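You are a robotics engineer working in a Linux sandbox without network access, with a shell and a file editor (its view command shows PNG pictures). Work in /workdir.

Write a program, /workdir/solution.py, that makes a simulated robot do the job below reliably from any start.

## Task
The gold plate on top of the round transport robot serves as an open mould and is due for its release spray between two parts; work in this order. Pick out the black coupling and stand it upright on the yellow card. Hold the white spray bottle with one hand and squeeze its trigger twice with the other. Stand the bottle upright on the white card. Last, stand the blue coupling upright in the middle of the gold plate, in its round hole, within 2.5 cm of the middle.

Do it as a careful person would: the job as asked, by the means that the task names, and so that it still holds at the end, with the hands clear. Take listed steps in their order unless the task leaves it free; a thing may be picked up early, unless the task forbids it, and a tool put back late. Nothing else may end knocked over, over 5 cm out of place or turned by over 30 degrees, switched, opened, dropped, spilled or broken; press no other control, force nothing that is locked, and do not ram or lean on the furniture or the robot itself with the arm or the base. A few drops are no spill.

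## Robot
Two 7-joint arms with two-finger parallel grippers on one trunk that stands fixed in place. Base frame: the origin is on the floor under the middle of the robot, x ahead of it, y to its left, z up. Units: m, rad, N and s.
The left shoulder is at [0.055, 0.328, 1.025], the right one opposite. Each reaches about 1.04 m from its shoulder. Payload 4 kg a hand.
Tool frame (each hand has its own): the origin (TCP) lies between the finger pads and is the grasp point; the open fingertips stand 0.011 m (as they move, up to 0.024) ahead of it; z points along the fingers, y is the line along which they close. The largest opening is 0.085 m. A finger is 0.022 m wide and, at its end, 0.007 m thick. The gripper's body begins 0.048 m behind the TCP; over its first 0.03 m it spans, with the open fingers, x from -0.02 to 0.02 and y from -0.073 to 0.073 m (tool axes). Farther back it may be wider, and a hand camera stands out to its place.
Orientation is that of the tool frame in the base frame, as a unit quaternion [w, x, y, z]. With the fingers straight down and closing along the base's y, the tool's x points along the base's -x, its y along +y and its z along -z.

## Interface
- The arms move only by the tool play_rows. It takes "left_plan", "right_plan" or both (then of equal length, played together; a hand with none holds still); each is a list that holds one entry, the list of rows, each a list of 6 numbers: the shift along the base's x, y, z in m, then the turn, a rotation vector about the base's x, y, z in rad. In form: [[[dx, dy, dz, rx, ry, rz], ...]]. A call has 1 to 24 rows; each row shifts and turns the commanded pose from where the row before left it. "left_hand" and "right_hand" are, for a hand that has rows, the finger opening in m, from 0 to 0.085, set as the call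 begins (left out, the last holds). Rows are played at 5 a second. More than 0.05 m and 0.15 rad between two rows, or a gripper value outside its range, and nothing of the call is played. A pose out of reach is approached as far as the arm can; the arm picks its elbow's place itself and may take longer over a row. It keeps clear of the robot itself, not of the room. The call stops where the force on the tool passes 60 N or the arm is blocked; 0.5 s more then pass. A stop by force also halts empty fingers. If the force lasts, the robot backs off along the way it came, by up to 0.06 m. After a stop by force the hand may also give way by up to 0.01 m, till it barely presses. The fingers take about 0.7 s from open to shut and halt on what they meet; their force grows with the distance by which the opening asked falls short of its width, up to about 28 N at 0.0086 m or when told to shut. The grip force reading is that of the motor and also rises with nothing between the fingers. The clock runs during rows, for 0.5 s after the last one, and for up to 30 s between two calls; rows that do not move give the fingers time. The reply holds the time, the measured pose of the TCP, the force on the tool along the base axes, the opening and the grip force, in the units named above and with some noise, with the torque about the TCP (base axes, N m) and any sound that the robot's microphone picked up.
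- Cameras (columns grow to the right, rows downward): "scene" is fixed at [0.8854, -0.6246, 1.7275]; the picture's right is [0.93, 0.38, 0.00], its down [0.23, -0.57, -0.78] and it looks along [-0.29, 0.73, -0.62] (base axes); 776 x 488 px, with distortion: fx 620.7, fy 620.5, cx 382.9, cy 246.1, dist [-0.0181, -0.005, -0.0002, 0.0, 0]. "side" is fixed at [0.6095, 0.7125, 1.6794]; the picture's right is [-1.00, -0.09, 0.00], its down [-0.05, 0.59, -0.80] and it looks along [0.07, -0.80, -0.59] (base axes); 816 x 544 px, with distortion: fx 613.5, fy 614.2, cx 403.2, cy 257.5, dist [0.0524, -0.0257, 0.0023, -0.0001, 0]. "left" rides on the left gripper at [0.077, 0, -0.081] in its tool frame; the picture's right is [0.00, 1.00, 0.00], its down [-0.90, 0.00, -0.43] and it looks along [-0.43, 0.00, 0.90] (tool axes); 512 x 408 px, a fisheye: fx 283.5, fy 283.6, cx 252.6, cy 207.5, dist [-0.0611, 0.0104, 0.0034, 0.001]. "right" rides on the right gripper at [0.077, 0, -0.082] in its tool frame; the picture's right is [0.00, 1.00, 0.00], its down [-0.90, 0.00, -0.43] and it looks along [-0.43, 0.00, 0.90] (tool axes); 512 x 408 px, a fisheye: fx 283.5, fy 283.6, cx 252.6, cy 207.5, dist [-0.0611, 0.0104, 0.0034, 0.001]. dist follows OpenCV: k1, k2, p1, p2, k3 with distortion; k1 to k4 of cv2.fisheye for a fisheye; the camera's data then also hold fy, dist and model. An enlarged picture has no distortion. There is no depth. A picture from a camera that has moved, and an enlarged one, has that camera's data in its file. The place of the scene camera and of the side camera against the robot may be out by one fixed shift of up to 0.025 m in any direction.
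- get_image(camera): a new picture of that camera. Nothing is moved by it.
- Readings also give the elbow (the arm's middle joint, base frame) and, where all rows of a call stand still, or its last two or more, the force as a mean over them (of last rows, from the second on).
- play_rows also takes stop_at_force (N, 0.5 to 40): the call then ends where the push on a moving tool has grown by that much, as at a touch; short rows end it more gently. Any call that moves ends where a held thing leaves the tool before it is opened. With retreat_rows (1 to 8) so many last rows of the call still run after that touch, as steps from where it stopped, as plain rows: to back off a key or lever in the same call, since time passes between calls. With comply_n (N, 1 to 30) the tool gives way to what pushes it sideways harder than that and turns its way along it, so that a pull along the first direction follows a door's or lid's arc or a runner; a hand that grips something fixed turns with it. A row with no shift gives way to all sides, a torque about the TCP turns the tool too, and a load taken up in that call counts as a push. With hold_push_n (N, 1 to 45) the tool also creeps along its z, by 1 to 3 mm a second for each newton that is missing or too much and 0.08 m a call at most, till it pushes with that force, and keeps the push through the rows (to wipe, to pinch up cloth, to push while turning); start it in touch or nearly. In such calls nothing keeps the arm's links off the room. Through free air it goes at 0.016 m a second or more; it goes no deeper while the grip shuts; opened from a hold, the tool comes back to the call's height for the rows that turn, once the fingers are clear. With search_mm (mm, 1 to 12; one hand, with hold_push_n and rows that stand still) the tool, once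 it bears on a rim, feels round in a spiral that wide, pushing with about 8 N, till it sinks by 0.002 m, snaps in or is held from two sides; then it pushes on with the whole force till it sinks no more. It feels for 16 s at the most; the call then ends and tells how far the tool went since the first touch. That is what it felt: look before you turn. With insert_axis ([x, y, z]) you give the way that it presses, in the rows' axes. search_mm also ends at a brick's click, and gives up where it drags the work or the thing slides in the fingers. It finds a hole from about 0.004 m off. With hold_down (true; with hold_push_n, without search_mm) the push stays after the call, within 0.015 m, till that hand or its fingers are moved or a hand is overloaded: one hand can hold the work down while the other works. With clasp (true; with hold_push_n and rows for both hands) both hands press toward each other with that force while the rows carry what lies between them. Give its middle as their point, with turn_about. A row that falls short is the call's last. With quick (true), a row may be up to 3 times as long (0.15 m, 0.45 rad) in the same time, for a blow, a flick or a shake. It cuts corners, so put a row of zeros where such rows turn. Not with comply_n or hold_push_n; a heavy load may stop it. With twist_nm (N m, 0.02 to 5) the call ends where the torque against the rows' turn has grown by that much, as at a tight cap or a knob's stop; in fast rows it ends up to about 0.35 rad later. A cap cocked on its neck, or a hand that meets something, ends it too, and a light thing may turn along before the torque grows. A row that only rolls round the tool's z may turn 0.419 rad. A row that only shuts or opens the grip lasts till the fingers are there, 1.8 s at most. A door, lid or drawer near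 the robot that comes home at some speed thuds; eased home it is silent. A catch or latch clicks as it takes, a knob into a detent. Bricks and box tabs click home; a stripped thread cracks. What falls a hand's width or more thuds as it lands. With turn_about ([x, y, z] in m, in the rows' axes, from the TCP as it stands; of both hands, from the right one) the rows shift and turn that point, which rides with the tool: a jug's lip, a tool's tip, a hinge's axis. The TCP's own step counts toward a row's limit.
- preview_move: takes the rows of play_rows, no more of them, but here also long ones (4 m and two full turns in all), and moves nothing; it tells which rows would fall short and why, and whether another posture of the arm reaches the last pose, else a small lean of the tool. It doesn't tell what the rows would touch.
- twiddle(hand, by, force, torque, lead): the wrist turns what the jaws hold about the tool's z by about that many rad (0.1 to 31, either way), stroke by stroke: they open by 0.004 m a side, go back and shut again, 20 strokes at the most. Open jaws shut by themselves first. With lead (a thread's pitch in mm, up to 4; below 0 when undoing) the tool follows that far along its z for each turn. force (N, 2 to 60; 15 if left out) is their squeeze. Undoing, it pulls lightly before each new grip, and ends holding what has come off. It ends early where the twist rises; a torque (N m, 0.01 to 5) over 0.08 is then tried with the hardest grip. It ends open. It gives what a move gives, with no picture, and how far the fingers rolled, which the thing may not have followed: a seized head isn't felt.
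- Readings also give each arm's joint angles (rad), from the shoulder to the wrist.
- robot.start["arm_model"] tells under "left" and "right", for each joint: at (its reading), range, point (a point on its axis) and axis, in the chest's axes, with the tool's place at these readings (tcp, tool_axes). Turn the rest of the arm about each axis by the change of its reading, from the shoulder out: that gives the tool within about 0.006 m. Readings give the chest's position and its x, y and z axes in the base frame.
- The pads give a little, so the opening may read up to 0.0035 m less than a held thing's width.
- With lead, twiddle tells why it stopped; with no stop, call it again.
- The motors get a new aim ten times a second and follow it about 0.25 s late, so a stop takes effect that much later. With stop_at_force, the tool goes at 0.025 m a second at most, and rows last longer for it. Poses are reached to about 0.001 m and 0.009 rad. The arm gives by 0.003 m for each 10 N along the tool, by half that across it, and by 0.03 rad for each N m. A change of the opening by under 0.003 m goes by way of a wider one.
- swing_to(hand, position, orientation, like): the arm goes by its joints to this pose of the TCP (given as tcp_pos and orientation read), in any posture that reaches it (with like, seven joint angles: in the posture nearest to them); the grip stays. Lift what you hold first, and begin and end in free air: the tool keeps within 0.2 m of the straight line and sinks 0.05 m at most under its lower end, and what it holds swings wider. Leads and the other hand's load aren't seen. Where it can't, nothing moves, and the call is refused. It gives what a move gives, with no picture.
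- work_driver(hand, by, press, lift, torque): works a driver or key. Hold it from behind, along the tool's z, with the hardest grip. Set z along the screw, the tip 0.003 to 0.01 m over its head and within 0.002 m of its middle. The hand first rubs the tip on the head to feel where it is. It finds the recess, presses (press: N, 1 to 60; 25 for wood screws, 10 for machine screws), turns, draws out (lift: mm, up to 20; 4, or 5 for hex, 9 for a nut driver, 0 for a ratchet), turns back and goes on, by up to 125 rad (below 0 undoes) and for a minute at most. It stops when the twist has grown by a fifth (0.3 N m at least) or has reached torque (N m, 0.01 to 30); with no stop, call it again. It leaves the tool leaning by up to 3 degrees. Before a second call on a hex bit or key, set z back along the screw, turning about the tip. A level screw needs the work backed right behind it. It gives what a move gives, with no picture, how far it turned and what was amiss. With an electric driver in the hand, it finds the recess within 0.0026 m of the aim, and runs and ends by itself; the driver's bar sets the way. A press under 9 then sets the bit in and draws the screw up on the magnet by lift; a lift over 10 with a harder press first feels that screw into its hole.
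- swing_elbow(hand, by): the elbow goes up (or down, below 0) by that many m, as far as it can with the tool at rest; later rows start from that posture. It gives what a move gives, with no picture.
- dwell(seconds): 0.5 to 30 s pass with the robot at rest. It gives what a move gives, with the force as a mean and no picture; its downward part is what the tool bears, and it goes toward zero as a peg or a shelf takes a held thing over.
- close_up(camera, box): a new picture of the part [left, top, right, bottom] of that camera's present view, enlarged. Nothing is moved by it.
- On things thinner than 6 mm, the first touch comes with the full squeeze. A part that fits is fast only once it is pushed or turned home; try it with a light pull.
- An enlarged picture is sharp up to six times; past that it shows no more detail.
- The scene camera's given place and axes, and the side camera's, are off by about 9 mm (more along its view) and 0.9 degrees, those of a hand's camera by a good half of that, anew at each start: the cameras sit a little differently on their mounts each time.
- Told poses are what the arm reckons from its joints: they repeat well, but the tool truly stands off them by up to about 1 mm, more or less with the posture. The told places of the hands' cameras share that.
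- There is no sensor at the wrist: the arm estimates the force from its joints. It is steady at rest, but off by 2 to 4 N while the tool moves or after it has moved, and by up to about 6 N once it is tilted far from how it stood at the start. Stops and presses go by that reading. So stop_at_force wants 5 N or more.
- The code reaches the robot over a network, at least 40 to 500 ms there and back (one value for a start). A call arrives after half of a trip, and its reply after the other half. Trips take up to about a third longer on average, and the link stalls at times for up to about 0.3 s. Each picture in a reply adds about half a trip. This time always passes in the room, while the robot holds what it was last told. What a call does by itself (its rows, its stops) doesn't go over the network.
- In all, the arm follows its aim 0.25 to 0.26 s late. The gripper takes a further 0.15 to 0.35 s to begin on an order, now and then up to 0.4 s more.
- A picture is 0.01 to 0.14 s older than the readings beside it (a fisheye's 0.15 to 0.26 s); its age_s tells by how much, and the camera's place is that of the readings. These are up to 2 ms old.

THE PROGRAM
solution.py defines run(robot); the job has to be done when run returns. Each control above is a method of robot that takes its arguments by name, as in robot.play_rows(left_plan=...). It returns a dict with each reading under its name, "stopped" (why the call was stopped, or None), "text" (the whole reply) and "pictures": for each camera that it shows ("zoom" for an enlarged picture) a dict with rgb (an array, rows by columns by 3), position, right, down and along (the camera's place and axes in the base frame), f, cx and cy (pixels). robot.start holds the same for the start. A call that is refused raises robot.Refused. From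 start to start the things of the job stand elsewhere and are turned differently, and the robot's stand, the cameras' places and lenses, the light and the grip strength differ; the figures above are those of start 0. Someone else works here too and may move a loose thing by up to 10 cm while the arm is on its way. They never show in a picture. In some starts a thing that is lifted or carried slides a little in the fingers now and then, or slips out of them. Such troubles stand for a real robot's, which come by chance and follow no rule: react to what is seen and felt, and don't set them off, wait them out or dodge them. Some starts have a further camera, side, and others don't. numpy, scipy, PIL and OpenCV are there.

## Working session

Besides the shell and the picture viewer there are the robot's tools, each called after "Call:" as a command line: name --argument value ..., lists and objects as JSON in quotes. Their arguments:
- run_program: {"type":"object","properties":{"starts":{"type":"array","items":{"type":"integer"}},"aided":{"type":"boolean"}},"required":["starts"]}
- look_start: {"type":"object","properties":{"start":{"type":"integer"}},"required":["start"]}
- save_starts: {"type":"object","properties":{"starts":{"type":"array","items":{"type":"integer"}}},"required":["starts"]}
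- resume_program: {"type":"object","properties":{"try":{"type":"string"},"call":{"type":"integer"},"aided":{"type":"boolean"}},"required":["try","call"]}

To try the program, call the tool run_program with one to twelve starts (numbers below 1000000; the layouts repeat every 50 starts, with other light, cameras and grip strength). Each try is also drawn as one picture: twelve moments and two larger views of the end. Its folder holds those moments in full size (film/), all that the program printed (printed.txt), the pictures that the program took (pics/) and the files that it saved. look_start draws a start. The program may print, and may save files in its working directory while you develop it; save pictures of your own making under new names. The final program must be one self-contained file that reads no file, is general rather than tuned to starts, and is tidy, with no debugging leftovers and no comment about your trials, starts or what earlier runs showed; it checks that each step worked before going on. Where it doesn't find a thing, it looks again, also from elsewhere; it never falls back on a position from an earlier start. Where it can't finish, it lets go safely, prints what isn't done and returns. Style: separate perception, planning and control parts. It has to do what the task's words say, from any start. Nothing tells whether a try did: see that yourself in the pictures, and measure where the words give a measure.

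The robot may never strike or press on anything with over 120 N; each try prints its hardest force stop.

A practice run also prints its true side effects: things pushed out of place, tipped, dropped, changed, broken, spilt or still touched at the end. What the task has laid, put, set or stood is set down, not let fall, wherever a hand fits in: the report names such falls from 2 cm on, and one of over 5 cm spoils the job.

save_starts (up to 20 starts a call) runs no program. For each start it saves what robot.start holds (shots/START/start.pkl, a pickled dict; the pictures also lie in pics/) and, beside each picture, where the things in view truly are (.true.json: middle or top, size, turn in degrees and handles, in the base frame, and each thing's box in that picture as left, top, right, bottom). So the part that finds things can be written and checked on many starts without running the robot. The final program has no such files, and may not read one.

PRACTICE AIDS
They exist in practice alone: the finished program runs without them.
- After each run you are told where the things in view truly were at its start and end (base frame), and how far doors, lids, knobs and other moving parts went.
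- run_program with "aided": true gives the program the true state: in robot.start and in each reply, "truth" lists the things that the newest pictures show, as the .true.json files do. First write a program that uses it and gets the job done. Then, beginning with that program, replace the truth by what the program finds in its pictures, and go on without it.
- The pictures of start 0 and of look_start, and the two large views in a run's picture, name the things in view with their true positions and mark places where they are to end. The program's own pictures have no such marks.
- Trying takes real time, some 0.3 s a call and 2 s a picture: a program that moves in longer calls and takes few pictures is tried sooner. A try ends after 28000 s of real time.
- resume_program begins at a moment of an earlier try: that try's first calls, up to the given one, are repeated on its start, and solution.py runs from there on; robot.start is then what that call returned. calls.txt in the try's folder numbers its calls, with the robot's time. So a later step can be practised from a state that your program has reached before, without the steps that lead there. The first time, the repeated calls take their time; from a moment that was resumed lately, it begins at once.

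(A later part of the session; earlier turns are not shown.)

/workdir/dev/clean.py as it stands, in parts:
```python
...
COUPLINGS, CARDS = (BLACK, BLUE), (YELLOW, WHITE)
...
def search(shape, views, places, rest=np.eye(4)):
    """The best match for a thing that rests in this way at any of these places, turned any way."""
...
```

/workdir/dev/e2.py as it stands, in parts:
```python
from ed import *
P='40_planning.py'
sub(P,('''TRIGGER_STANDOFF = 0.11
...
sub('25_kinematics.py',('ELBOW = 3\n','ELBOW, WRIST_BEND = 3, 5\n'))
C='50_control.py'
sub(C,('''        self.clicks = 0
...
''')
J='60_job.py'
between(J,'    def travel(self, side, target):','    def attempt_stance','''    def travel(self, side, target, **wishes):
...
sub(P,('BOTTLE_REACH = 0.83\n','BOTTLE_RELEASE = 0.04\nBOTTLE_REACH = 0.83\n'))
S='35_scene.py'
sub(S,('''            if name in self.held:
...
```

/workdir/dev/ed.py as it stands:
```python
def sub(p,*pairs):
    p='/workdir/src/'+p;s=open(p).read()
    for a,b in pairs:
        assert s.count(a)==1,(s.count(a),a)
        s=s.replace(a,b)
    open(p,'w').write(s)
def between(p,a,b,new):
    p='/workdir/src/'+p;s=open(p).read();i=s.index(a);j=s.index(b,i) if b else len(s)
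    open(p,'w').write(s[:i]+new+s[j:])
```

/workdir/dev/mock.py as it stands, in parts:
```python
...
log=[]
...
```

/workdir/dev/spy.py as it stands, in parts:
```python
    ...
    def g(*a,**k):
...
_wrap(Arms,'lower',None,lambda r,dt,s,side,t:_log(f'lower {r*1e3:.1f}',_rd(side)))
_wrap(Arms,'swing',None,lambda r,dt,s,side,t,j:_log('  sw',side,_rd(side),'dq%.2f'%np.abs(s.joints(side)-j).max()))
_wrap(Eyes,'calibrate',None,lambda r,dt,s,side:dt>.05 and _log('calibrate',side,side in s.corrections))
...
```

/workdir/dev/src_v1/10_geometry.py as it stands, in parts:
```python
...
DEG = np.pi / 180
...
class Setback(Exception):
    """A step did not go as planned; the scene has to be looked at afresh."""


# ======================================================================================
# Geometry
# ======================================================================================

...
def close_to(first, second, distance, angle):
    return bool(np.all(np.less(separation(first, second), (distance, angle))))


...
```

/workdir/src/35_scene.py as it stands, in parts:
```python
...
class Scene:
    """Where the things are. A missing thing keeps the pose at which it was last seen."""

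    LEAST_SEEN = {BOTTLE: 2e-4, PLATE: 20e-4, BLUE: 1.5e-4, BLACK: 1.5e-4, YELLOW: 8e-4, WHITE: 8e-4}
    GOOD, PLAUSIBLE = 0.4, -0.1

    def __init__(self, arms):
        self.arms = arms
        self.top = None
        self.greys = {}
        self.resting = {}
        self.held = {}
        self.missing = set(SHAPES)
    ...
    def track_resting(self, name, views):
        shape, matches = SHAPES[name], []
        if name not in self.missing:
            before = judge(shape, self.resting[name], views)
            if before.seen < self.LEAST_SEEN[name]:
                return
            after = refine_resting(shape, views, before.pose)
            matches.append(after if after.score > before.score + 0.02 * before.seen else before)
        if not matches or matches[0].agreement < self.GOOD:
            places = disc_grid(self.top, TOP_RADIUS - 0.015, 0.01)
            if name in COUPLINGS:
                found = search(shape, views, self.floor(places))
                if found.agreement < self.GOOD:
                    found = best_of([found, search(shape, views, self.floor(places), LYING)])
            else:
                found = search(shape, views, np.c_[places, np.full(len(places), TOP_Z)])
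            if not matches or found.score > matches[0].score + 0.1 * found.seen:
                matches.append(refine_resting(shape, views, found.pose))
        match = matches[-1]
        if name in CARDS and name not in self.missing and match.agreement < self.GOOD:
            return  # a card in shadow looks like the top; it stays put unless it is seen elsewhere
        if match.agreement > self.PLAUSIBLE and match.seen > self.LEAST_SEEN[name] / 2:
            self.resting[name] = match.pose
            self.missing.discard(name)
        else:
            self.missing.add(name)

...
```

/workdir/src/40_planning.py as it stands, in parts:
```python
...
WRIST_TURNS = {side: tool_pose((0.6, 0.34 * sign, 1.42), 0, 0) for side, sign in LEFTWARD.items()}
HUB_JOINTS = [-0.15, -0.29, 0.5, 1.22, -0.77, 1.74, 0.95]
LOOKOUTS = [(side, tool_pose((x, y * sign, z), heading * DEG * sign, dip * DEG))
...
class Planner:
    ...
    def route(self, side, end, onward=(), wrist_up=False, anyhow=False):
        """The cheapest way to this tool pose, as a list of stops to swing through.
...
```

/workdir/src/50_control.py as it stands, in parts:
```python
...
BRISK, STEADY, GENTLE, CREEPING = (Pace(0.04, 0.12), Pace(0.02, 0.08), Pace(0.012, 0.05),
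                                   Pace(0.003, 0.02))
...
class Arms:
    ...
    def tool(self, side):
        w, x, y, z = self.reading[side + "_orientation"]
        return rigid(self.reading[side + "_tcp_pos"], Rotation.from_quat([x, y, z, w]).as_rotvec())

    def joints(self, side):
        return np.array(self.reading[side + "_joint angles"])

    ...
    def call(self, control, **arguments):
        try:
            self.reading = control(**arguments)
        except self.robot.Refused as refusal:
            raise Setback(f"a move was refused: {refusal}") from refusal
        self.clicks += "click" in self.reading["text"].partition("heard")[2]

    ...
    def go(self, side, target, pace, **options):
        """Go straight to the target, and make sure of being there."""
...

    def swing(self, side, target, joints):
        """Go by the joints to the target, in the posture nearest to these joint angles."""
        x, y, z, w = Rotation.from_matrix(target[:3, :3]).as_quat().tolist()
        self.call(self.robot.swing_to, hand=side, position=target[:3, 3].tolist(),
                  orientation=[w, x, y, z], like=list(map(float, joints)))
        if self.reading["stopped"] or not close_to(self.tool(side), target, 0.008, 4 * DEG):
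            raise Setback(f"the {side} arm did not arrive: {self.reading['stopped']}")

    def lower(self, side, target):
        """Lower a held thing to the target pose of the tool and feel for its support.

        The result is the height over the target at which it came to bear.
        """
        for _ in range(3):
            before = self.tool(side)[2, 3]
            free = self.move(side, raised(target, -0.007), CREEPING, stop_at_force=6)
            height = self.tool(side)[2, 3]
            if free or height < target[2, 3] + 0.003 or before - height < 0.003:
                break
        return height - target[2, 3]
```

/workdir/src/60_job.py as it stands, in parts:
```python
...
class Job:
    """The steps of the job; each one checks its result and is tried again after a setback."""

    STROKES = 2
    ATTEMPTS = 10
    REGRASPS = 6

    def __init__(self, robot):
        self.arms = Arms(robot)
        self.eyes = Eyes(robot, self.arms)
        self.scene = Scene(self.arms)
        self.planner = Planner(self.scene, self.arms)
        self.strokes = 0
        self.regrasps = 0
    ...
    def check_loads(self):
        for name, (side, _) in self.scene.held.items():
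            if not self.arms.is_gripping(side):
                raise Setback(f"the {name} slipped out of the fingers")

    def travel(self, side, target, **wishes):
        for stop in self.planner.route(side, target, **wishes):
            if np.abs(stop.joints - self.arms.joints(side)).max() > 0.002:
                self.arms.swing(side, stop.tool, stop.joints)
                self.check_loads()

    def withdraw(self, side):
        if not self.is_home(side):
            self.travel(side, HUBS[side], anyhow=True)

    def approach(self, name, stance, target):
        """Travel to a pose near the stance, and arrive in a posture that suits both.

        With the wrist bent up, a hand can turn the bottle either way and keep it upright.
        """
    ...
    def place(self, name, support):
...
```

```bash
cd /workdir && cat runs/009_start27/printed.txt | sed "s/\['left_mean force[^]]*\]//; s/   */ /g" | cut -c1-210 | head -30; echo; cat runs/010_start27/printed.txt runs/011_start27/printed.txt | cut -c1-200 | head -70
```

```text
like [-0.1483 -0.2876 0.4986 1.2199 -0.7745 1.7359 0.9511] 4.590775858788751e-08
like [-0.1497 -0.287 0.4988 1.2199 -0.7756 1.7367 0.9523] 4.5453020505156086e-08
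 lift tcp in bottle [-4. -1. 90.] dip 0.5 yaw 0.2 roll -0.1 gap 0.0559 f 25 F [-1.8, 0.6, -8.8] tilt 0.5 trig -0.0
pinch z 0.198
None (np.float64(0.0005763716488995374), np.float64(0.0025260386640093314))
 ask 0.06 gap 0.0614 f 3.3 [-2.2, -0.5, 2.7] [] tcp in bottle [-4. -1. 91.] dip 0.6 yaw 0.3 roll 0.1 gap 0.0559 f 25 F [-1.3, -0.7, -10.8] tilt 0.7 trig -0.0
 ask 0.055 gap 0.0585 f 6.6 [-3.6, 0.3, 2.5] ['heard: clicktime: 37.0'] tcp in bottle [-5. -0. 91.] dip 1.6 yaw 0.2 roll 0.1 gap 0.0559 f 26 F [-2.1, 1.2, -9.9] tilt 1.6 trig 4.6
 ask 0.05 gap 0.0525 f 8.4 [-5.8, 0.2, 1.6] ['heard: clicktime: 40.1'] tcp in bottle [-5. -0. 91.] dip 1.1 yaw 0.2 roll 0.3 gap 0.0559 f 26 F [2.5, 2.0, -8.7] tilt 1.4 trig 13.7
 ask 0.045 gap 0.0481 f 10.9 [-5.4, -0.3, 2.0] [] tcp in bottle [-4. 1. 96.] dip 0.7 yaw -0.0 roll 0.7 gap 0.0555 f 25 F [2.5, -0.8, -4.0] tilt 1.3 trig 20.0
 ask 0.04 gap 0.0477 f 24.6 [-5.4, 1.2, -0.2] [] tcp in bottle [-4. 1. 96.] dip 0.8 yaw 0.2 roll 0.4 gap 0.0555 f 26 F [3.6, -1.5, -3.4] tilt 1.4 trig 20.0
 ask 0.0 gap 0.0477 f 24.4 [-6.1, 0.2, -2.2] [] tcp in bottle [-5. 0. 96.] dip 1.2 yaw 0.3 roll 0.4 gap 0.0555 f 25 F [2.3, -0.4, -0.9] tilt 1.9 trig 20.0
 ask 0.075 gap 0.0747 f 0.1 [-1.0, -0.6, 1.1] [] tcp in bottle [-4. 0. 96.] dip 1.2 yaw 0.3 roll -0.1 gap 0.0555 f 25 F [-0.4, 0.8, -9.8] tilt 1.2 trig -0.0
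pinch z 0.208
None (np.float64(0.0008785095468707898), np.float64(0.007198955777849619))
 ask 0.06 gap 0.0625 f 6.9 [-2.5, -1.5, 2.0] [] tcp in bottle [-4. 0. 97.] dip 1.6 yaw 0.4 roll 0.1 gap 0.0555 f 25 F [-2.0, -0.3, -10.3] tilt 1.6 trig 1.0
 ask 0.055 gap 0.0585 f 10.2 [-3.4, -2.2, 3.0] ['heard: clicktime: 54.0'] tcp in bottle [-5. 1. 97.] dip 1.4 yaw 0.3 roll -0.1 gap 0.0555 f 25 F [-0.2, 1.2, -11.4] tilt 1.3 trig 9.6
 ask 0.05 gap 0.0544 f 15.7 [-5.5, -2.3, 4.0] [] tcp in bottle [-5. 1. 97.] dip 1.6 yaw 0.1 roll 0.4 gap 0.0555 f 25 F [0.4, 0.7, -10.0] tilt 1.7 trig 17.8
 ask 0.045 gap 0.0536 f 22.3 [-6.3, 0.9, 1.5] [] tcp in bottle [-4. -0. 97.] dip 1.9 yaw 0.2 roll 0.6 gap 0.0555 f 26 F [-0.2, -0.2, -9.2] tilt 2.0 trig 20.0
 ask 0.04 gap 0.0536 f 22.6 [-3.2, -2.7, 1.5] [] tcp in bottle [-5. -0. 97.] dip 2.4 yaw 0.1 roll 0.4 gap 0.0555 f 25 F [0.0, 1.2, -11.2] tilt 2.4 trig 20.0
 ask 0.0 gap 0.0536 f 23.0 [-5.2, -2.7, 2.4] [] tcp in bottle [-4. -0. 97.] dip 2.4 yaw -0.0 roll 0.4 gap 0.0555 f 25 F [-0.3, 1.6, -8.4] tilt 2.4 trig 20.0
 ask 0.075 gap 0.0747 f 0.1 [-4.3, 0.4, 3.3] [] tcp in bottle [-4. 0. 97.] dip 1.6 yaw 0.4 roll 0.1 gap 0.0555 f 26 F [-2.2, 1.0, -8.8] tilt 1.6 trig -0.0
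pinch z 0.219
None (np.float64(0.005638712094860539), np.float64(0.00861167294452084))
 ask 0.06 gap 0.0625 f 7.0 [-3.9, 2.3, -5.4] [] tcp in bottle [-4. -0. 96.] dip -0.1 yaw 0.1 roll 0.5 gap 0.0555 f 26 F [-2.8, -2.6, 2.5] tilt 0.7 trig 1.2
 ask 0.055 gap 0.0577 f 10.5 [-4.8, 3.1, -13.2] ['heard: clicktime: 69.5'] tcp in bottle [-5. 1. 97.] dip 0.5 yaw 0.0 roll 0.3 gap 0.0555 f 25 F [0.9, -2.7, 4.2] tilt 1.0 trig 10.8
 ask 0.05 gap 0.0551 f 17.3 [-4.4, 3.3, -14.5] [] tcp in bottle [-5. 1. 97.] dip 0.3 yaw -0.0 roll 0.3 gap 0.0555 f 25 F [1.0, -2.9, 6.0] tilt 1.0 trig 15.9
 ask 0.045 gap 0.054 f 21.4 [-6.5, 3.8, -13.2] [] tcp in bottle [-4. -0. 96.] dip 0.8 yaw -0.0 roll 0.7 gap 0.0555 f 26 F [1.7, -1.8, 6.7] tilt 1.6 trig 20.0
 ask 0.04 gap 0.054 f 21.4 [-4.3, 3.0, -14.3] [] tcp in bottle [-4. -0. 96.] dip 0.8 yaw -0.1 roll 0.7 gap 0.0555 f 25 F [0.6, -2.8, 5.4] tilt 1.7 trig 20.0
 ask 0.0 gap 0.054 f 21.6 [-3.5, 3.4, -14.9] [] tcp in bottle [-4. -0. 96.] dip 1.3 yaw 0.4 roll 0.5 gap 0.0555 f 26 F [0.9, -4.1, 6.0] tilt 2.0 trig 20.0
 ask 0.075 gap 0.0747 f 0.1 [-0.2, 1.3, -12.7] [] tcp in bottle [-4. 1. 96.] dip 0.9 yaw 0.3 roll 0.4 gap 0.0555 f 26 F [-4.0, -2.8, 3.0] tilt 1.7 trig -0.0

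like [-0.1483 -0.2876  0.4986  1.2199 -0.7745  1.7359  0.9511] 4.590775858788751e-08
like [-0.1497 -0.287   0.4988  1.2199 -0.7756  1.7367  0.9523] 4.5453020505156086e-08
  over     tcp in bottle [  1.   0. 190.] dip 1.0 yaw 45.2 roll -0.4 gap 0.0300 f 26 F [-1.6, 0.2, -8.3] tilt 0.9 trig -0.0
  over     tcp in bottle [  1.   0. 190.] dip -0.4 yaw 45.3 roll -0.0 gap 0.0300 f 26 F [-0.1, 0.5, -10.9] tilt 1.1 trig -0.0
neck 0.184 0.209 0
  open     tcp in bottle [ -2. -24. 178.] dip -89.3 yaw 84.1 roll 0.9 gap 0.0429 f 1 F [0.1, -1.9, -0.2] tilt 5.8 trig -0.0
  shut     tcp in bottle [  0. -24. 179.] dip -86.1 yaw 84.2 roll -0.4 gap 0.0374 f 26 F [-1.2, -1.0, 0.0] tilt 5.8 trig -0.0
  lift     tcp in bottle [  0. -31. 197.] dip -16.6 yaw 88.1 roll 0.1 gap 0.0244 f 26 F [-1.5, 0.1, -10.9] tilt 0.5 trig -0.0
  carry    tcp in bottle [ -0. -31. 197.] dip 0.4 yaw 88.3 roll -0.3 gap 0.0244 f 26 F [-2.5, -0.7, -8.4] tilt 0.6 trig -0.0
  tilt     tcp in bottle [ -0. -30. 197.] dip 1.7 yaw 88.6 roll -0.8 gap 0.0244 f 26 F [-2.6, 1.5, -10.9] tilt 40.8 trig -0.0
None (np.float64(0.0006028517492149982), np.float64(0.008538881062525634)) [-3.5, -0.7, 1.6] [0.3, 0.284, 0.33, 1.843, -1.628, 1.648, 1.407] [-0.983, 0.75, -1.587, 1.915, -1.065, 0.73, 1.199]
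 ask 0.064 gap 0.0659 f 3.5 [-4.8, -0.1, 2.4] 0 None           tcp in bottle [ -0. -32. 196.] dip -0.6 yaw 88.7 roll -0.7 gap 0.0241 f 26 F [0.4, -0.9, -10.0] tilt 41.3 trig -0.0
 ask 0.045 gap 0.0451 f 0.5 [-6.4, 0.4, 1.0] 1 None           tcp in bottle [-18. -38. 201.] dip 17.4 yaw 85.7 roll -26.3 gap 0.0000 f 21 F [1.8, -0.1, -5.8] tilt 15.6 trig -0.0
 ask 0.072 gap 0.071 f 0.0 [-2.9, -1.0, -3.8] 0 None           tcp in bottle [-12. -43. 193.] dip 26.2 yaw 86.4 roll -28.5 gap 0.0000 f 20 F [-3.4, 0.1, -1.2] tilt 13.4 trig -0.0
 ask 0.064 gap 0.0633 f 0.1 [-1.9, -1.6, -5.3] 0 None           tcp in bottle [-14. -41. 196.] dip 29.9 yaw 86.8 roll -28.1 gap 0.0000 f 21 F [-3.5, 0.0, -0.3] tilt 13.8 trig -0.0
 ask 0.045 gap 0.0448 f 0.0 [-1.5, 0.6, -6.1] 0 None           tcp in bottle [-17. -36. 199.] dip 23.6 yaw 84.8 roll -25.6 gap 0.0000 f 21 F [-3.5, -0.1, 0.2] tilt 16.3 trig -0.0
 ask 0.072 gap 0.0718 f 0.2 [-1.5, 0.9, -6.3] 0 None           tcp in bottle [-10. -42. 195.] dip 25.8 yaw 86.4 roll -28.1 gap 0.0000 f 21 F [-0.8, -0.4, -0.7] tilt 13.8 trig -0.0
  free     tcp in bottle [ -18. -183.  196.] dip 21.6 yaw 85.6 roll -27.0 gap 0.0000 f 21 F [-0.8, 0.2, -0.3] tilt 14.9 trig -0.0
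  over     tcp in bottle [ -16. -181.  205.] dip 4.6 yaw 86.7 roll 13.3 gap 0.0000 f 21 F [-2.1, 1.0, -1.2] tilt 13.2 trig -0.0
  over     tcp in bottle [ -41. -405.  206.] dip -11.1 yaw 35.5 roll 21.8 gap 0.0000 f 21 F [-1.1, 1.5, -3.4] tilt 13.2 trig -0.0
neck 0.18 0.207 15
  open     tcp in bottle [-43. -30. 148.] dip 28.3 yaw 60.9 roll 15.8 gap 0.0433 f 1 F [0.3, -5.1, -3.1] tilt 20.9 trig 0.4
  shut     tcp in bottle [-44. -32. 149.] dip 33.0 yaw 61.2 roll 17.3 gap 0.0000 f 20 F [1.0, -4.1, 0.0] tilt 23.3 trig 0.1
  lift     tcp in bottle [-46.  -7. 159.] dip 19.8 yaw 75.5 roll 13.1 gap 0.0000 f 21 F [-0.7, 0.1, -0.7] tilt 13.9 trig -0.0
  carry    tcp in bottle [ -80. -155.  160.] dip 6.3 yaw 66.9 roll 25.7 gap 0.0000 f 20 F [-1.9, 1.3, -1.8] tilt 12.9 trig -0.0
  tilt     tcp in bottle [ -74. -154.  150.] dip 31.7 yaw 68.7 roll -14.1 gap 0.0000 f 21 F [-1.3, 1.1, -1.5] tilt 14.3 trig -0.0
None (np.float64(0.0007941358869715931), np.float64(0.005366608571552788)) [-1.3, -1.1, -4.7] [-0.414, 0.215, -0.093, 1.6, -1.199, 1.724, 1.623] [-1.189, 0.44, -1.681, 2.028, 1.974, -0.744, -1.773]
 ask 0.064 gap 0.064 f 0.0 [-2.1, 1.2, -5.0] 0 None           tcp in bottle [-104. -151.  178.] dip 33.9 yaw 58.7 roll -16.3 gap 0.0000 f 20 F [-2.4, -0.2, -1.8] tilt 12.0 trig -0.0
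 ask 0.045 gap 0.0536 f 21.0 [-2.7, 1.0, -5.9] 1 None           tcp in bottle [-110. -140.  172.] dip 29.8 yaw 58.5 roll -20.3 gap 0.0000 f 21 F [-2.1, 0.5, -0.8] tilt 7.9 trig 20.0
 ask 0.072 gap 0.071 f 0.0 [-1.7, -0.1, -5.6] 0 None           tcp in bottle [-116. -138.  169.] dip 26.5 yaw 57.8 roll -23.6 gap 0.0000 f 20 F [-2.4, 1.3, -1.1] tilt 4.4 trig -0.0
 ask 0.064 gap 0.0636 f 0.0 [-1.9, 1.1, -5.6] 0 None           tcp in bottle [-118. -135.  165.] dip 22.7 yaw 54.8 roll -17.2 gap 0.0000 f 20 F [-1.4, 0.8, -0.5] tilt 10.9 trig -0.0
 ask 0.045 gap 0.0536 f 21.1 [-1.7, -0.2, -0.1] 1 None           tcp in bottle [-127. -127.  172.] dip 25.4 yaw 53.9 roll -23.0 gap 0.0000 f 20 F [-1.2, 2.6, 0.2] tilt 5.2 trig 20.0
 ask 0.072 gap 0.0722 f 0.1 [-1.9, -0.1, -6.4] 0 None           tcp in bottle [-135. -122.  166.] dip 20.4 yaw 50.7 roll -23.9 gap 0.0000 f 21 F [-1.9, 1.1, 0.3] tilt 4.1 trig -0.0
  free     tcp in bottle [-186. -243.  117.] dip 17.5 yaw 50.3 roll -22.1 gap 0.0000 f 21 F [-2.4, 0.5, -0.1] tilt 6.4 trig -0.0
  over     tcp in bottle [-189. -242.  124.] dip 2.8 yaw 46.1 roll 18.3 gap 0.0000 f 20 F [-0.9, 0.8, -1.0] tilt 5.5 trig -0.0
  over     tcp in bottle [-253. -267.  117.] dip -1.9 yaw 17.7 roll 26.0 gap 0.0000 f 21 F [-0.2, 1.2, -1.5] tilt 12.6 trig -0.0
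neck 0.187 0.211 15
  open     tcp in bottle [-109. -122.  118.] dip 14.1 yaw 64.0 roll 12.4 gap 0.0422 f 0 F [-0.7, -0.7, -0.8] tilt 9.4 trig -0.0
  shut     tcp in bottle [-109. -123.  120.] dip 15.6 yaw 63.9 roll 12.7 gap 0.0000 f 19 F [-0.9, -0.4, 0.0] tilt 9.8 trig -0.0
  lift     tcp in bottle [-109. -122.  118.] dip 14.5 yaw 64.2 roll 12.3 gap 0.0000 f 20 F [-0.6, -0.4, 0.1] tilt 9.4 trig -0.0
  carry    tcp in bottle [-303. -305.   78.] dip 2.3 yaw 32.4 roll 20.5 gap 0.0000 f 19 F [-0.1, 0.0, -1.3] tilt 8.9 trig -0.0
  tilt     tcp in bottle [-298. -311.   70.] dip 24.3 yaw 38.0 roll -18.1 gap 0.0000 f 19 F [-1.3, 0.4, 0.9] tilt 9.2 trig -0.0
None (np.float64(0.0005767763648389096), np.float64(0.00451770786784661)) [-1.8, 0.4, -5.6] [-1.304, 0.068, -0.545, 1.606, -1.161, 1.772, 1.6] [-0.866, 1.333, -2.67, 2.224, -2.039, -1.068, 2.155]
 ask 0.064 gap 0.064 f 0.1 [-1.8, 0.5, -5.3] 0 None           tcp in bottle [-395. -138.   29.] dip 12.9 yaw 13.5 roll -20.4 gap 0.0000 f 20 F [-0.7, 0.1, -0.2] tilt 11.5 trig -0.0
 ask 0.045 gap 0.0507 f 9.9 [-2.2, 0.8, -0.1] 1 None           tcp in bottle [-441.    6.   92.] dip 20.9 yaw -4.3 roll -20.6 gap 0.0000 f 20 F [-1.1, 0.1, -1.0] tilt 6.0 trig 6.5
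 ask 0.072 gap 0.0729 f 1.6 [-2.6, 0.3, -5.5] 0 None           tcp in bottle [-414.  -61.   43.] dip 14.5 yaw 4.0 roll -22.2 gap 0.0000 f 19 F [-2.2, 1.4, -1.2] tilt 8.8 trig -0.0
 ask 0.064 gap 0.064 f 2.8 [-1.9, -0.1, 1.4] 0 None           tcp in bottle [-422.    6.   60.] dip 16.4 yaw -3.5 roll -22.3 gap 0.0000 f 20 F [-2.7, -0.3, -0.6] tilt 7.1 trig -0.0
 ask 0.045 gap 0.0603 f 12.0 [-2.8, 1.6, 1.2] 0 None           tcp in bottle [-421.   47.   72.] dip 18.0 yaw -8.5 roll -22.1 gap 0.0000 f 19 F [-2.3, -0.5, -1.3] tilt 6.1 trig -0.0
 ask 0.072 gap 0.0718 f 0.1 [-3.1, 0.2, -6.1] 0 None           tcp in bottle [-415.   17.   50.] dip 15.1 yaw -4.1 roll -24.5 gap 0.0000 f 20 F [-2.2, 0.0, -0.2] tilt 7.0 trig -0.0
  free     tcp in bottle [-511.  -77.    0.] dip 14.6 yaw -5.9 roll -21.3 gap 0.0000 f 19 F [-1.1, 1.9, -1.3] tilt 9.2 trig -0.0
  over     tcp in bottle [-509.  -85.    8.] dip -2.0 yaw -13.4 roll 17.5 gap 0.0000 f 20 F [-3.0, 0.0, -0.7] tilt 9.3 trig -0.0
  over     tcp in bottle [-503.  -83.    3.] dip -1.8 yaw -14.6 roll 16.1 gap 0.0000 f 19 F [-0.6, 1.4, -1.9] tilt 8.6 trig -0.0
neck 0.184 0.209 15
  open     tcp in bottle [-217.  -82.   65.] dip 8.3 yaw 46.9 roll 9.5 gap 0.0422 f 0 F [-1.0, 0.3, -1.7] tilt 7.7 trig -0.0
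  shut     tcp in bottle [-218.  -81.   67.] dip 8.3 yaw 47.6 roll 8.5 gap 0.0000 f 19 F [-1.4, 0.9, -0.7] tilt 6.6 trig -0.0
  lift     tcp in bottle [-204.  -88.   81.] dip 10.4 yaw 48.9 roll 10.6 gap 0.0000 f 19 F [-1.6, -0.1, 1.3] tilt 8.5 trig -0.0
  carry    tcp in bottle [-407.  -18.   11.] dip 2.4 yaw -4.7 roll 13.2 gap 0.0000 f 19 F [-1.4, 1.1, -2.9] tilt 7.6 trig -0.0
  tilt     tcp in bottle [-495.   19.  -33.] dip 25.9 yaw -16.1 roll -20.2 gap 0.0000 f 19 F [0.7, 1.8, -1.4] tilt 7.3 trig -0.0
None (np.float64(0.0002588040287121292), np.float64(0.00591960586673694)) [-1.9, 0.0, -6.9] [-2.798, 0.742, -2.51, 1.834, -0.253, 0.864, 0.586] [-1.913, 0.773, -2.909, 2.377, 0.147, 0.503, -0.428]
 ask 0.064 gap 0.0636 f 0.1 [-2.0, -0.4, -6.9] 0 None           tcp in bottle [-308.  387.  -21.] dip 44.2 yaw -51.5 roll -26.0 gap 0.0000 f 19 F [-2.9, 0.5, -1.1] tilt 6.5 trig -0.0
 ask 0.045 gap 0.0455 f 0.1 [-2.5, -0.4, 1.8] 0 None           tcp in bottle [ -452. -1109.    53.] dip 38.9 yaw 30.5 roll -32.8 gap 0.0000 f 18 F [-3.9, 0.3, -1.3] tilt 90.9 trig -0.0
 ask 0.072 gap 0.0725 f 0.0 [-2.8, -1.0, 1.3] 0 None           tcp in bottle [ -451. -1110.    58.] dip 39.0 yaw 30.4 roll -32.9 gap 0.0000 f 19 F [-2.7, 0.4, -1.2] tilt 90.6 trig -0.0
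 ask 0.064 gap 0.0644 f 0.1 [-2.2, 1.1, 1.0] 0 None           tcp in bottle [ -451. -1110.    58.] dip 39.0 yaw 30.4 roll -32.9 gap 0.0000 f 19 F [-3.2, 1.3, -0.7] tilt 90.6 trig -0.0
 ask 0.045 gap 0.0455 f 0.1 [-1.7, 1.3, 1.7] 0 None           tcp in bottle [ -451. -1110.    58.] dip 39.0 yaw 30.4 roll -32.9 gap 0.0000 f 19 F [-2.8, 1.7, -1.4] tilt 90.6 trig -0.0
 ask 0.072 gap 0.0725 f 0.0 [-2.3, 0.4, 0.1] 0 None           tcp in bottle [ -451. -1110.    58.] dip 39.0 yaw 30.4 roll -32.9 gap 0.0000 f 19 F [-2.9, 1.6, -1.3] tilt 90.6 trig -0.0
  free     tcp in bottle [ -451. -1110.    58.] dip 39.0 yaw 30.4 roll -32.9 gap 0.0000 f 19 F [-1.7, -0.1, 0.1] tilt 90.6 trig -0.0
  over     tcp in bottle [ -451. -1115.    59.] dip 47.5 yaw 20.3 roll -38.8 gap 0.0000 f 19 F [0.1, 0.8, -2.3] tilt 90.6 trig -0.0
  over     tcp in bottle [ -494. -1113.   206.] dip 61.4 yaw 13.9 roll -19.0 gap 0.0000 f 19 F [-0.5, -0.2, -0.8] tilt 90.6 trig -0.0
like [-0.1483 -0.2876  0.4986  1.2199 -0.7745  1.7359  0.9511] 4.590775858788751e-08
like [-0.1497 -0.287   0.4988  1.2199 -0.7756  1.7367  0.9523] 4.5453020505156086e-08
```

```bash
cd /workdir && for k in 0 5; do echo == $k; grep -E '^ +white card' runs/020_start$k/log.txt | awk '{$1="";$2="";print}' | sed 's/\[//;s/1.04 *\]//' | head -26 | paste - - ; done
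```

```text
== 0
   0.571 -0.175  a0.77 seen83 e+1,-2,+1	   0.571 -0.178  a0.77 seen37 e+1,-5,-0
   0.571 -0.178  a0.79 seen37 e+1,-5,-0	   0.571 -0.174  a0.76 seen83 e+1,-1,+1
   0.571 -0.174  a0.81 seen45 e+1,-1,+1	   0.571 -0.174  a0.70 seen45 e+1,-1,+1
   0.571 -0.174  a0.74 seen83 e+1,-1,+1	   0.572 -0.177  a0.73 seen37 e+2,-4,-0
   0.572 -0.177  a0.73 seen38 e+2,-4,-0	   0.572 -0.177  a0.85 seen29 e+2,-4,-0
   0.572 -0.177  a-0.18 seen23 e+2,-4,-0	   0.572 -0.177  a-0.18 seen23 e+2,-4,-0
   0.603 -0.234  a0.42 seen5 e+33,-61,-75	   0.571 -0.176  a0.46 seen36 e+1,-3,-0
   0.571 -0.176  a-0.10 seen21 e+1,-3,-0	   0.571 -0.176  a-0.16 seen20 e+1,-3,-0
   0.571 -0.176  a-0.25 seen10 e+1,-3,-0	   0.571 -0.176  a-0.16 seen19 e+1,-3,-0
   0.571 -0.176  a-0.27 seen10 e+1,-3,-0	   0.571 -0.176  a-0.15 seen20 e+1,-3,-0
   0.571 -0.176  a-0.23 seen28 e+1,-3,-0	   0.571 -0.176  a-0.23 seen16 e+1,-3,-0
   0.571 -0.176  a-0.16 seen23 e+1,-3,-0	   0.571 -0.176  a-0.20 seen22 e+1,-3,-0
   0.571 -0.176  a-0.21 seen21 e+1,-3,-0	   0.571 -0.176  a-0.21 seen28 e+1,-3,-0
== 5
   0.612 -0.08  a0.76 seen76 e+2,+1,+0	   0.612 -0.08  a0.82 seen39 e+2,+1,+0
   0.612 -0.08  a0.85 seen179 e+2,+1,+0	   0.612 -0.08  a0.78 seen102 e+2,+1,+0
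   0.614 -0.083  a0.65 seen36 e+4,-2,+2	   0.614 -0.083  a0.24 seen9 e+4,-2,+2
   0.614 -0.083  a0.66 seen36 e+4,-2,+2	   0.613 -0.08  a0.76 seen76 e+3,+1,+0
   0.613 -0.08  a0.00 seen0 e+3,+1,+0	   0.614 -0.085  a0.60 seen30 e+4,-4,-1
   0.614 -0.085  a0.75 seen36 e+4,-4,-1	   0.614 -0.085  a0.53 seen25 e+4,-4,-1
   0.612 -0.081  a0.84 seen83 e+2,+0,+0	   0.612 -0.081  a0.80 seen61 e+2,+0,+0
   0.612 -0.081  a0.79 seen61 e+2,+0,+0	   0.612 -0.081  a0.93 seen42 e+2,+0,+0
   0.612 -0.081  a0.00 seen0 e+2,+0,+0	   0.612 -0.081  a0.77 seen110 e+2,+0,+0
   0.612 -0.082  a0.71 seen33 e+2,-1,-0	   0.612 -0.082  a0.00 seen0 e+2,-1,-0
   0.612 -0.082  a0.73 seen36 e+2,-1,-0	   0.612 -0.082  a-0.40 seen15 e+2,-1,-0
   0.612 -0.082  a0.76 seen111 e+2,-1,+0	
```

```bash
cd /workdir && cat > /tmp/e.py <<'E'
from ed import *
sub('10_geometry.py',('''    """A step did not go as planned; the scene has to be looked at afresh."""
''','''    """A step did not go as planned; the scene has to be looked at afresh."""


class Refusal(Setback):
    """The robot refused a call, and nothing moved."""
'''))
sub('50_control.py',('raise Setback(f"a move was refused: {refusal}")','raise Refusal(f"a move was refused: {refusal}")'))
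between('50_control.py','    def swing(','    def lower(','''    def swing(self, side, target, joints, splits=5):
        """Go to the target by turning the joints evenly to these angles.

        A way that the robot refuses is taken in halves, and a short one by rows.
        """
        if splits == 0 or np.abs(joints - self.joints(side)).max() < 0.12:
            self.go(side, target, GENTLE)
            return
        x, y, z, w = Rotation.from_matrix(target[:3, :3]).as_quat().tolist()
        try:
            self.call(self.robot.swing_to, hand=side, position=target[:3, 3].tolist(),
                      orientation=[w, x, y, z], like=joints.tolist())
        except Refusal:
            midway = (self.joints(side) + joints) / 2
            self.swing(side, self.chains[side].place(midway[None])[0][0], midway, splits - 1)
            self.swing(side, target, joints, splits - 1)
        if self.reading["stopped"] or not close_to(self.tool(side), target, 0.008, 4 * DEG):
            raise Setback(f"the {side} arm did not arrive: {self.reading['stopped']}")

''')
sub('40_planning.py',("HUB_JOINTS = [-0.15, -0.29, 0.5, 1.22, -0.77, 1.74, 0.95]","HUB_JOINTS = np.array([-0.15, -0.29, 0.5, 1.22, -0.77, 1.74, 0.95])"))
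between('60_job.py','    def travel(','    def withdraw(','''    def travel(self, side, target, **wishes):
        """Follow a route to the target; it is planned anew where the arm takes another posture."""
        for _ in range(4):
            stops = self.planner.route(side, target, **wishes)
            for stop in stops:
                self.arms.swing(side, stop.tool, stop.joints)
                self.check_loads()
                if stop is stops[-1]:
                    return
                if np.abs(self.arms.joints(side) - stop.joints).max() > 0.3:
                    break
        raise Setback(f"the {side} arm does not keep to its way")

''')
sub('35_scene.py',("    GOOD, PLAUSIBLE = 0.4, -0.1","    CLEAR, GOOD, PLAUSIBLE = 0.55, 0.4, -0.1"),
("""        if name in CARDS and name not in self.missing and match.agreement < self.GOOD:
            return  # a card in shadow looks like the top; it stays put unless it is seen elsewhere
        if match.agreement > self.PLAUSIBLE and""","""        if name in CARDS and name not in self.missing:
            # A card in shadow looks like the top, so only a clear sight of it counts.
            if match.agreement > self.CLEAR and match.seen > 2.5 * self.LEAST_SEEN[name]:
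                self.resting[name] = match.pose
        elif match.agreement > self.PLAUSIBLE and"""))
sub('60_job.py',("    REGRASPS = 6","    REGRASPS = 10"))
E
PYTHONPATH=dev python3 /tmp/e.py && sed -i "s/lambda r,dt,s,side,t,j:_log('  sw'/lambda r,dt,s,side,t,j,n=5:_log('  sw' if n==5 else '  sw-split'/" dev/spy.py && echo "Job.ATTEMPTS=6" > dev/few.py && python3 dev/build.py spy few && python3 dev/mock.py 5 b
cat > dev/sum.py <<'E'
import sys,glob,re
for d in sorted(glob.glob(f'/workdir/runs/{sys.argv[1]}_*'),key=lambda d:int(d.split('start')[1])):
    L=open(d+'/log.txt').read().splitlines();out=[]
    for l in L:
        t=l[1:7].strip().split('.')[0]
        if 'SETBACK' in l: out.append(f"!!{t}:"+l.split('SETBACK in')[1][:70])
        elif ' trigger ' in l and l[0]=='[':
            m=re.search(r'trigger (\S+).*grip\[(.*?)\].*trig(\S+)|trigger (\S+).*grip\[(.*?)\]',l);g=[float(x) for x in (m[2] or m[5]).split()];out.append(f"T{m[1] or m[4]}/{m[3] or ''}@{g[2]:.0f}")
        elif re.search(r'grip \w+ 0.0 ',l): out.append('G%s'%t+re.search(r'gap0(\S+) f(\d+)',l).expand(r':\1/\2'))
        elif ' lower ' in l: out.append('L'+l.split('lower ')[1].split()[0])
        elif 'Traceback' in l: out.append('TRACEBACK')
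    print(d.split('start')[1],f"split{sum('sw-split' in l for l in L)}",' '.join(out))
E
python3 dev/sum.py 020
```

```text
1898 lines
5 9s T235 sw34 sig0.076 lim0.26 tilt5 room16 elb1.32   
0 split0 G50:.0293/27 L1.0 G102:.0308/28 L-0.8 G163:.0308/27 T0/-0.0@191 T13/13.5@191 T19/18.9@191 T-2/-0.0@192 T13/14.0@192 T19/19.1@192 T-2/-0.0@192 !!241: set_down the white card is no longer where it was L-1.2 G307:.0/22 !!310: grasp the fingers missed the blue coupling G334:.0297/27 !!338: swing the left arm did not arrive: stopped (left hand): the held thin G474:.0299/27 !!476: swing a move was refused: it found no way there; nothing moved !!481: swing a move was refused: it found no way there; nothing moved L0.8
1 split0 G43:.0289/23 L0.6 G98:.0308/22 T-1/-0.0@191 T15/15.1@192 T18/19.1@192 T22/20.0@192 T-3/-0.0@192 T14/14.9@192 T19/19.8@192 T-3/-0.0@192 L0.2 G234:.0296/23 L0.2
2 split0 G55:.0287/30 L0.5 G108:.0307/29 T0/-0.0@190 T14/14.0@190 T19/18.6@190 T1/-0.0@190 T14/14.4@190 T19/18.9@190 T1/-0.0@190 L-1.1 G247:.0287/29 L-0.7
5 split0 G41:.0288/20 L3.8 G100:.0299/20 L-2.0 G165:.0308/20 T-1/-0.0@195 L-1.4 !!244: swing a move was refused: it found no way there; nothing moved !!247: swing a move was refused: it found no way there; nothing moved G271:.0304/20 L-1.7 G317:.0304/20 T-1/-0.0@198 L-1.0 !!377: swing a move was refused: it found no way there; nothing moved
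```

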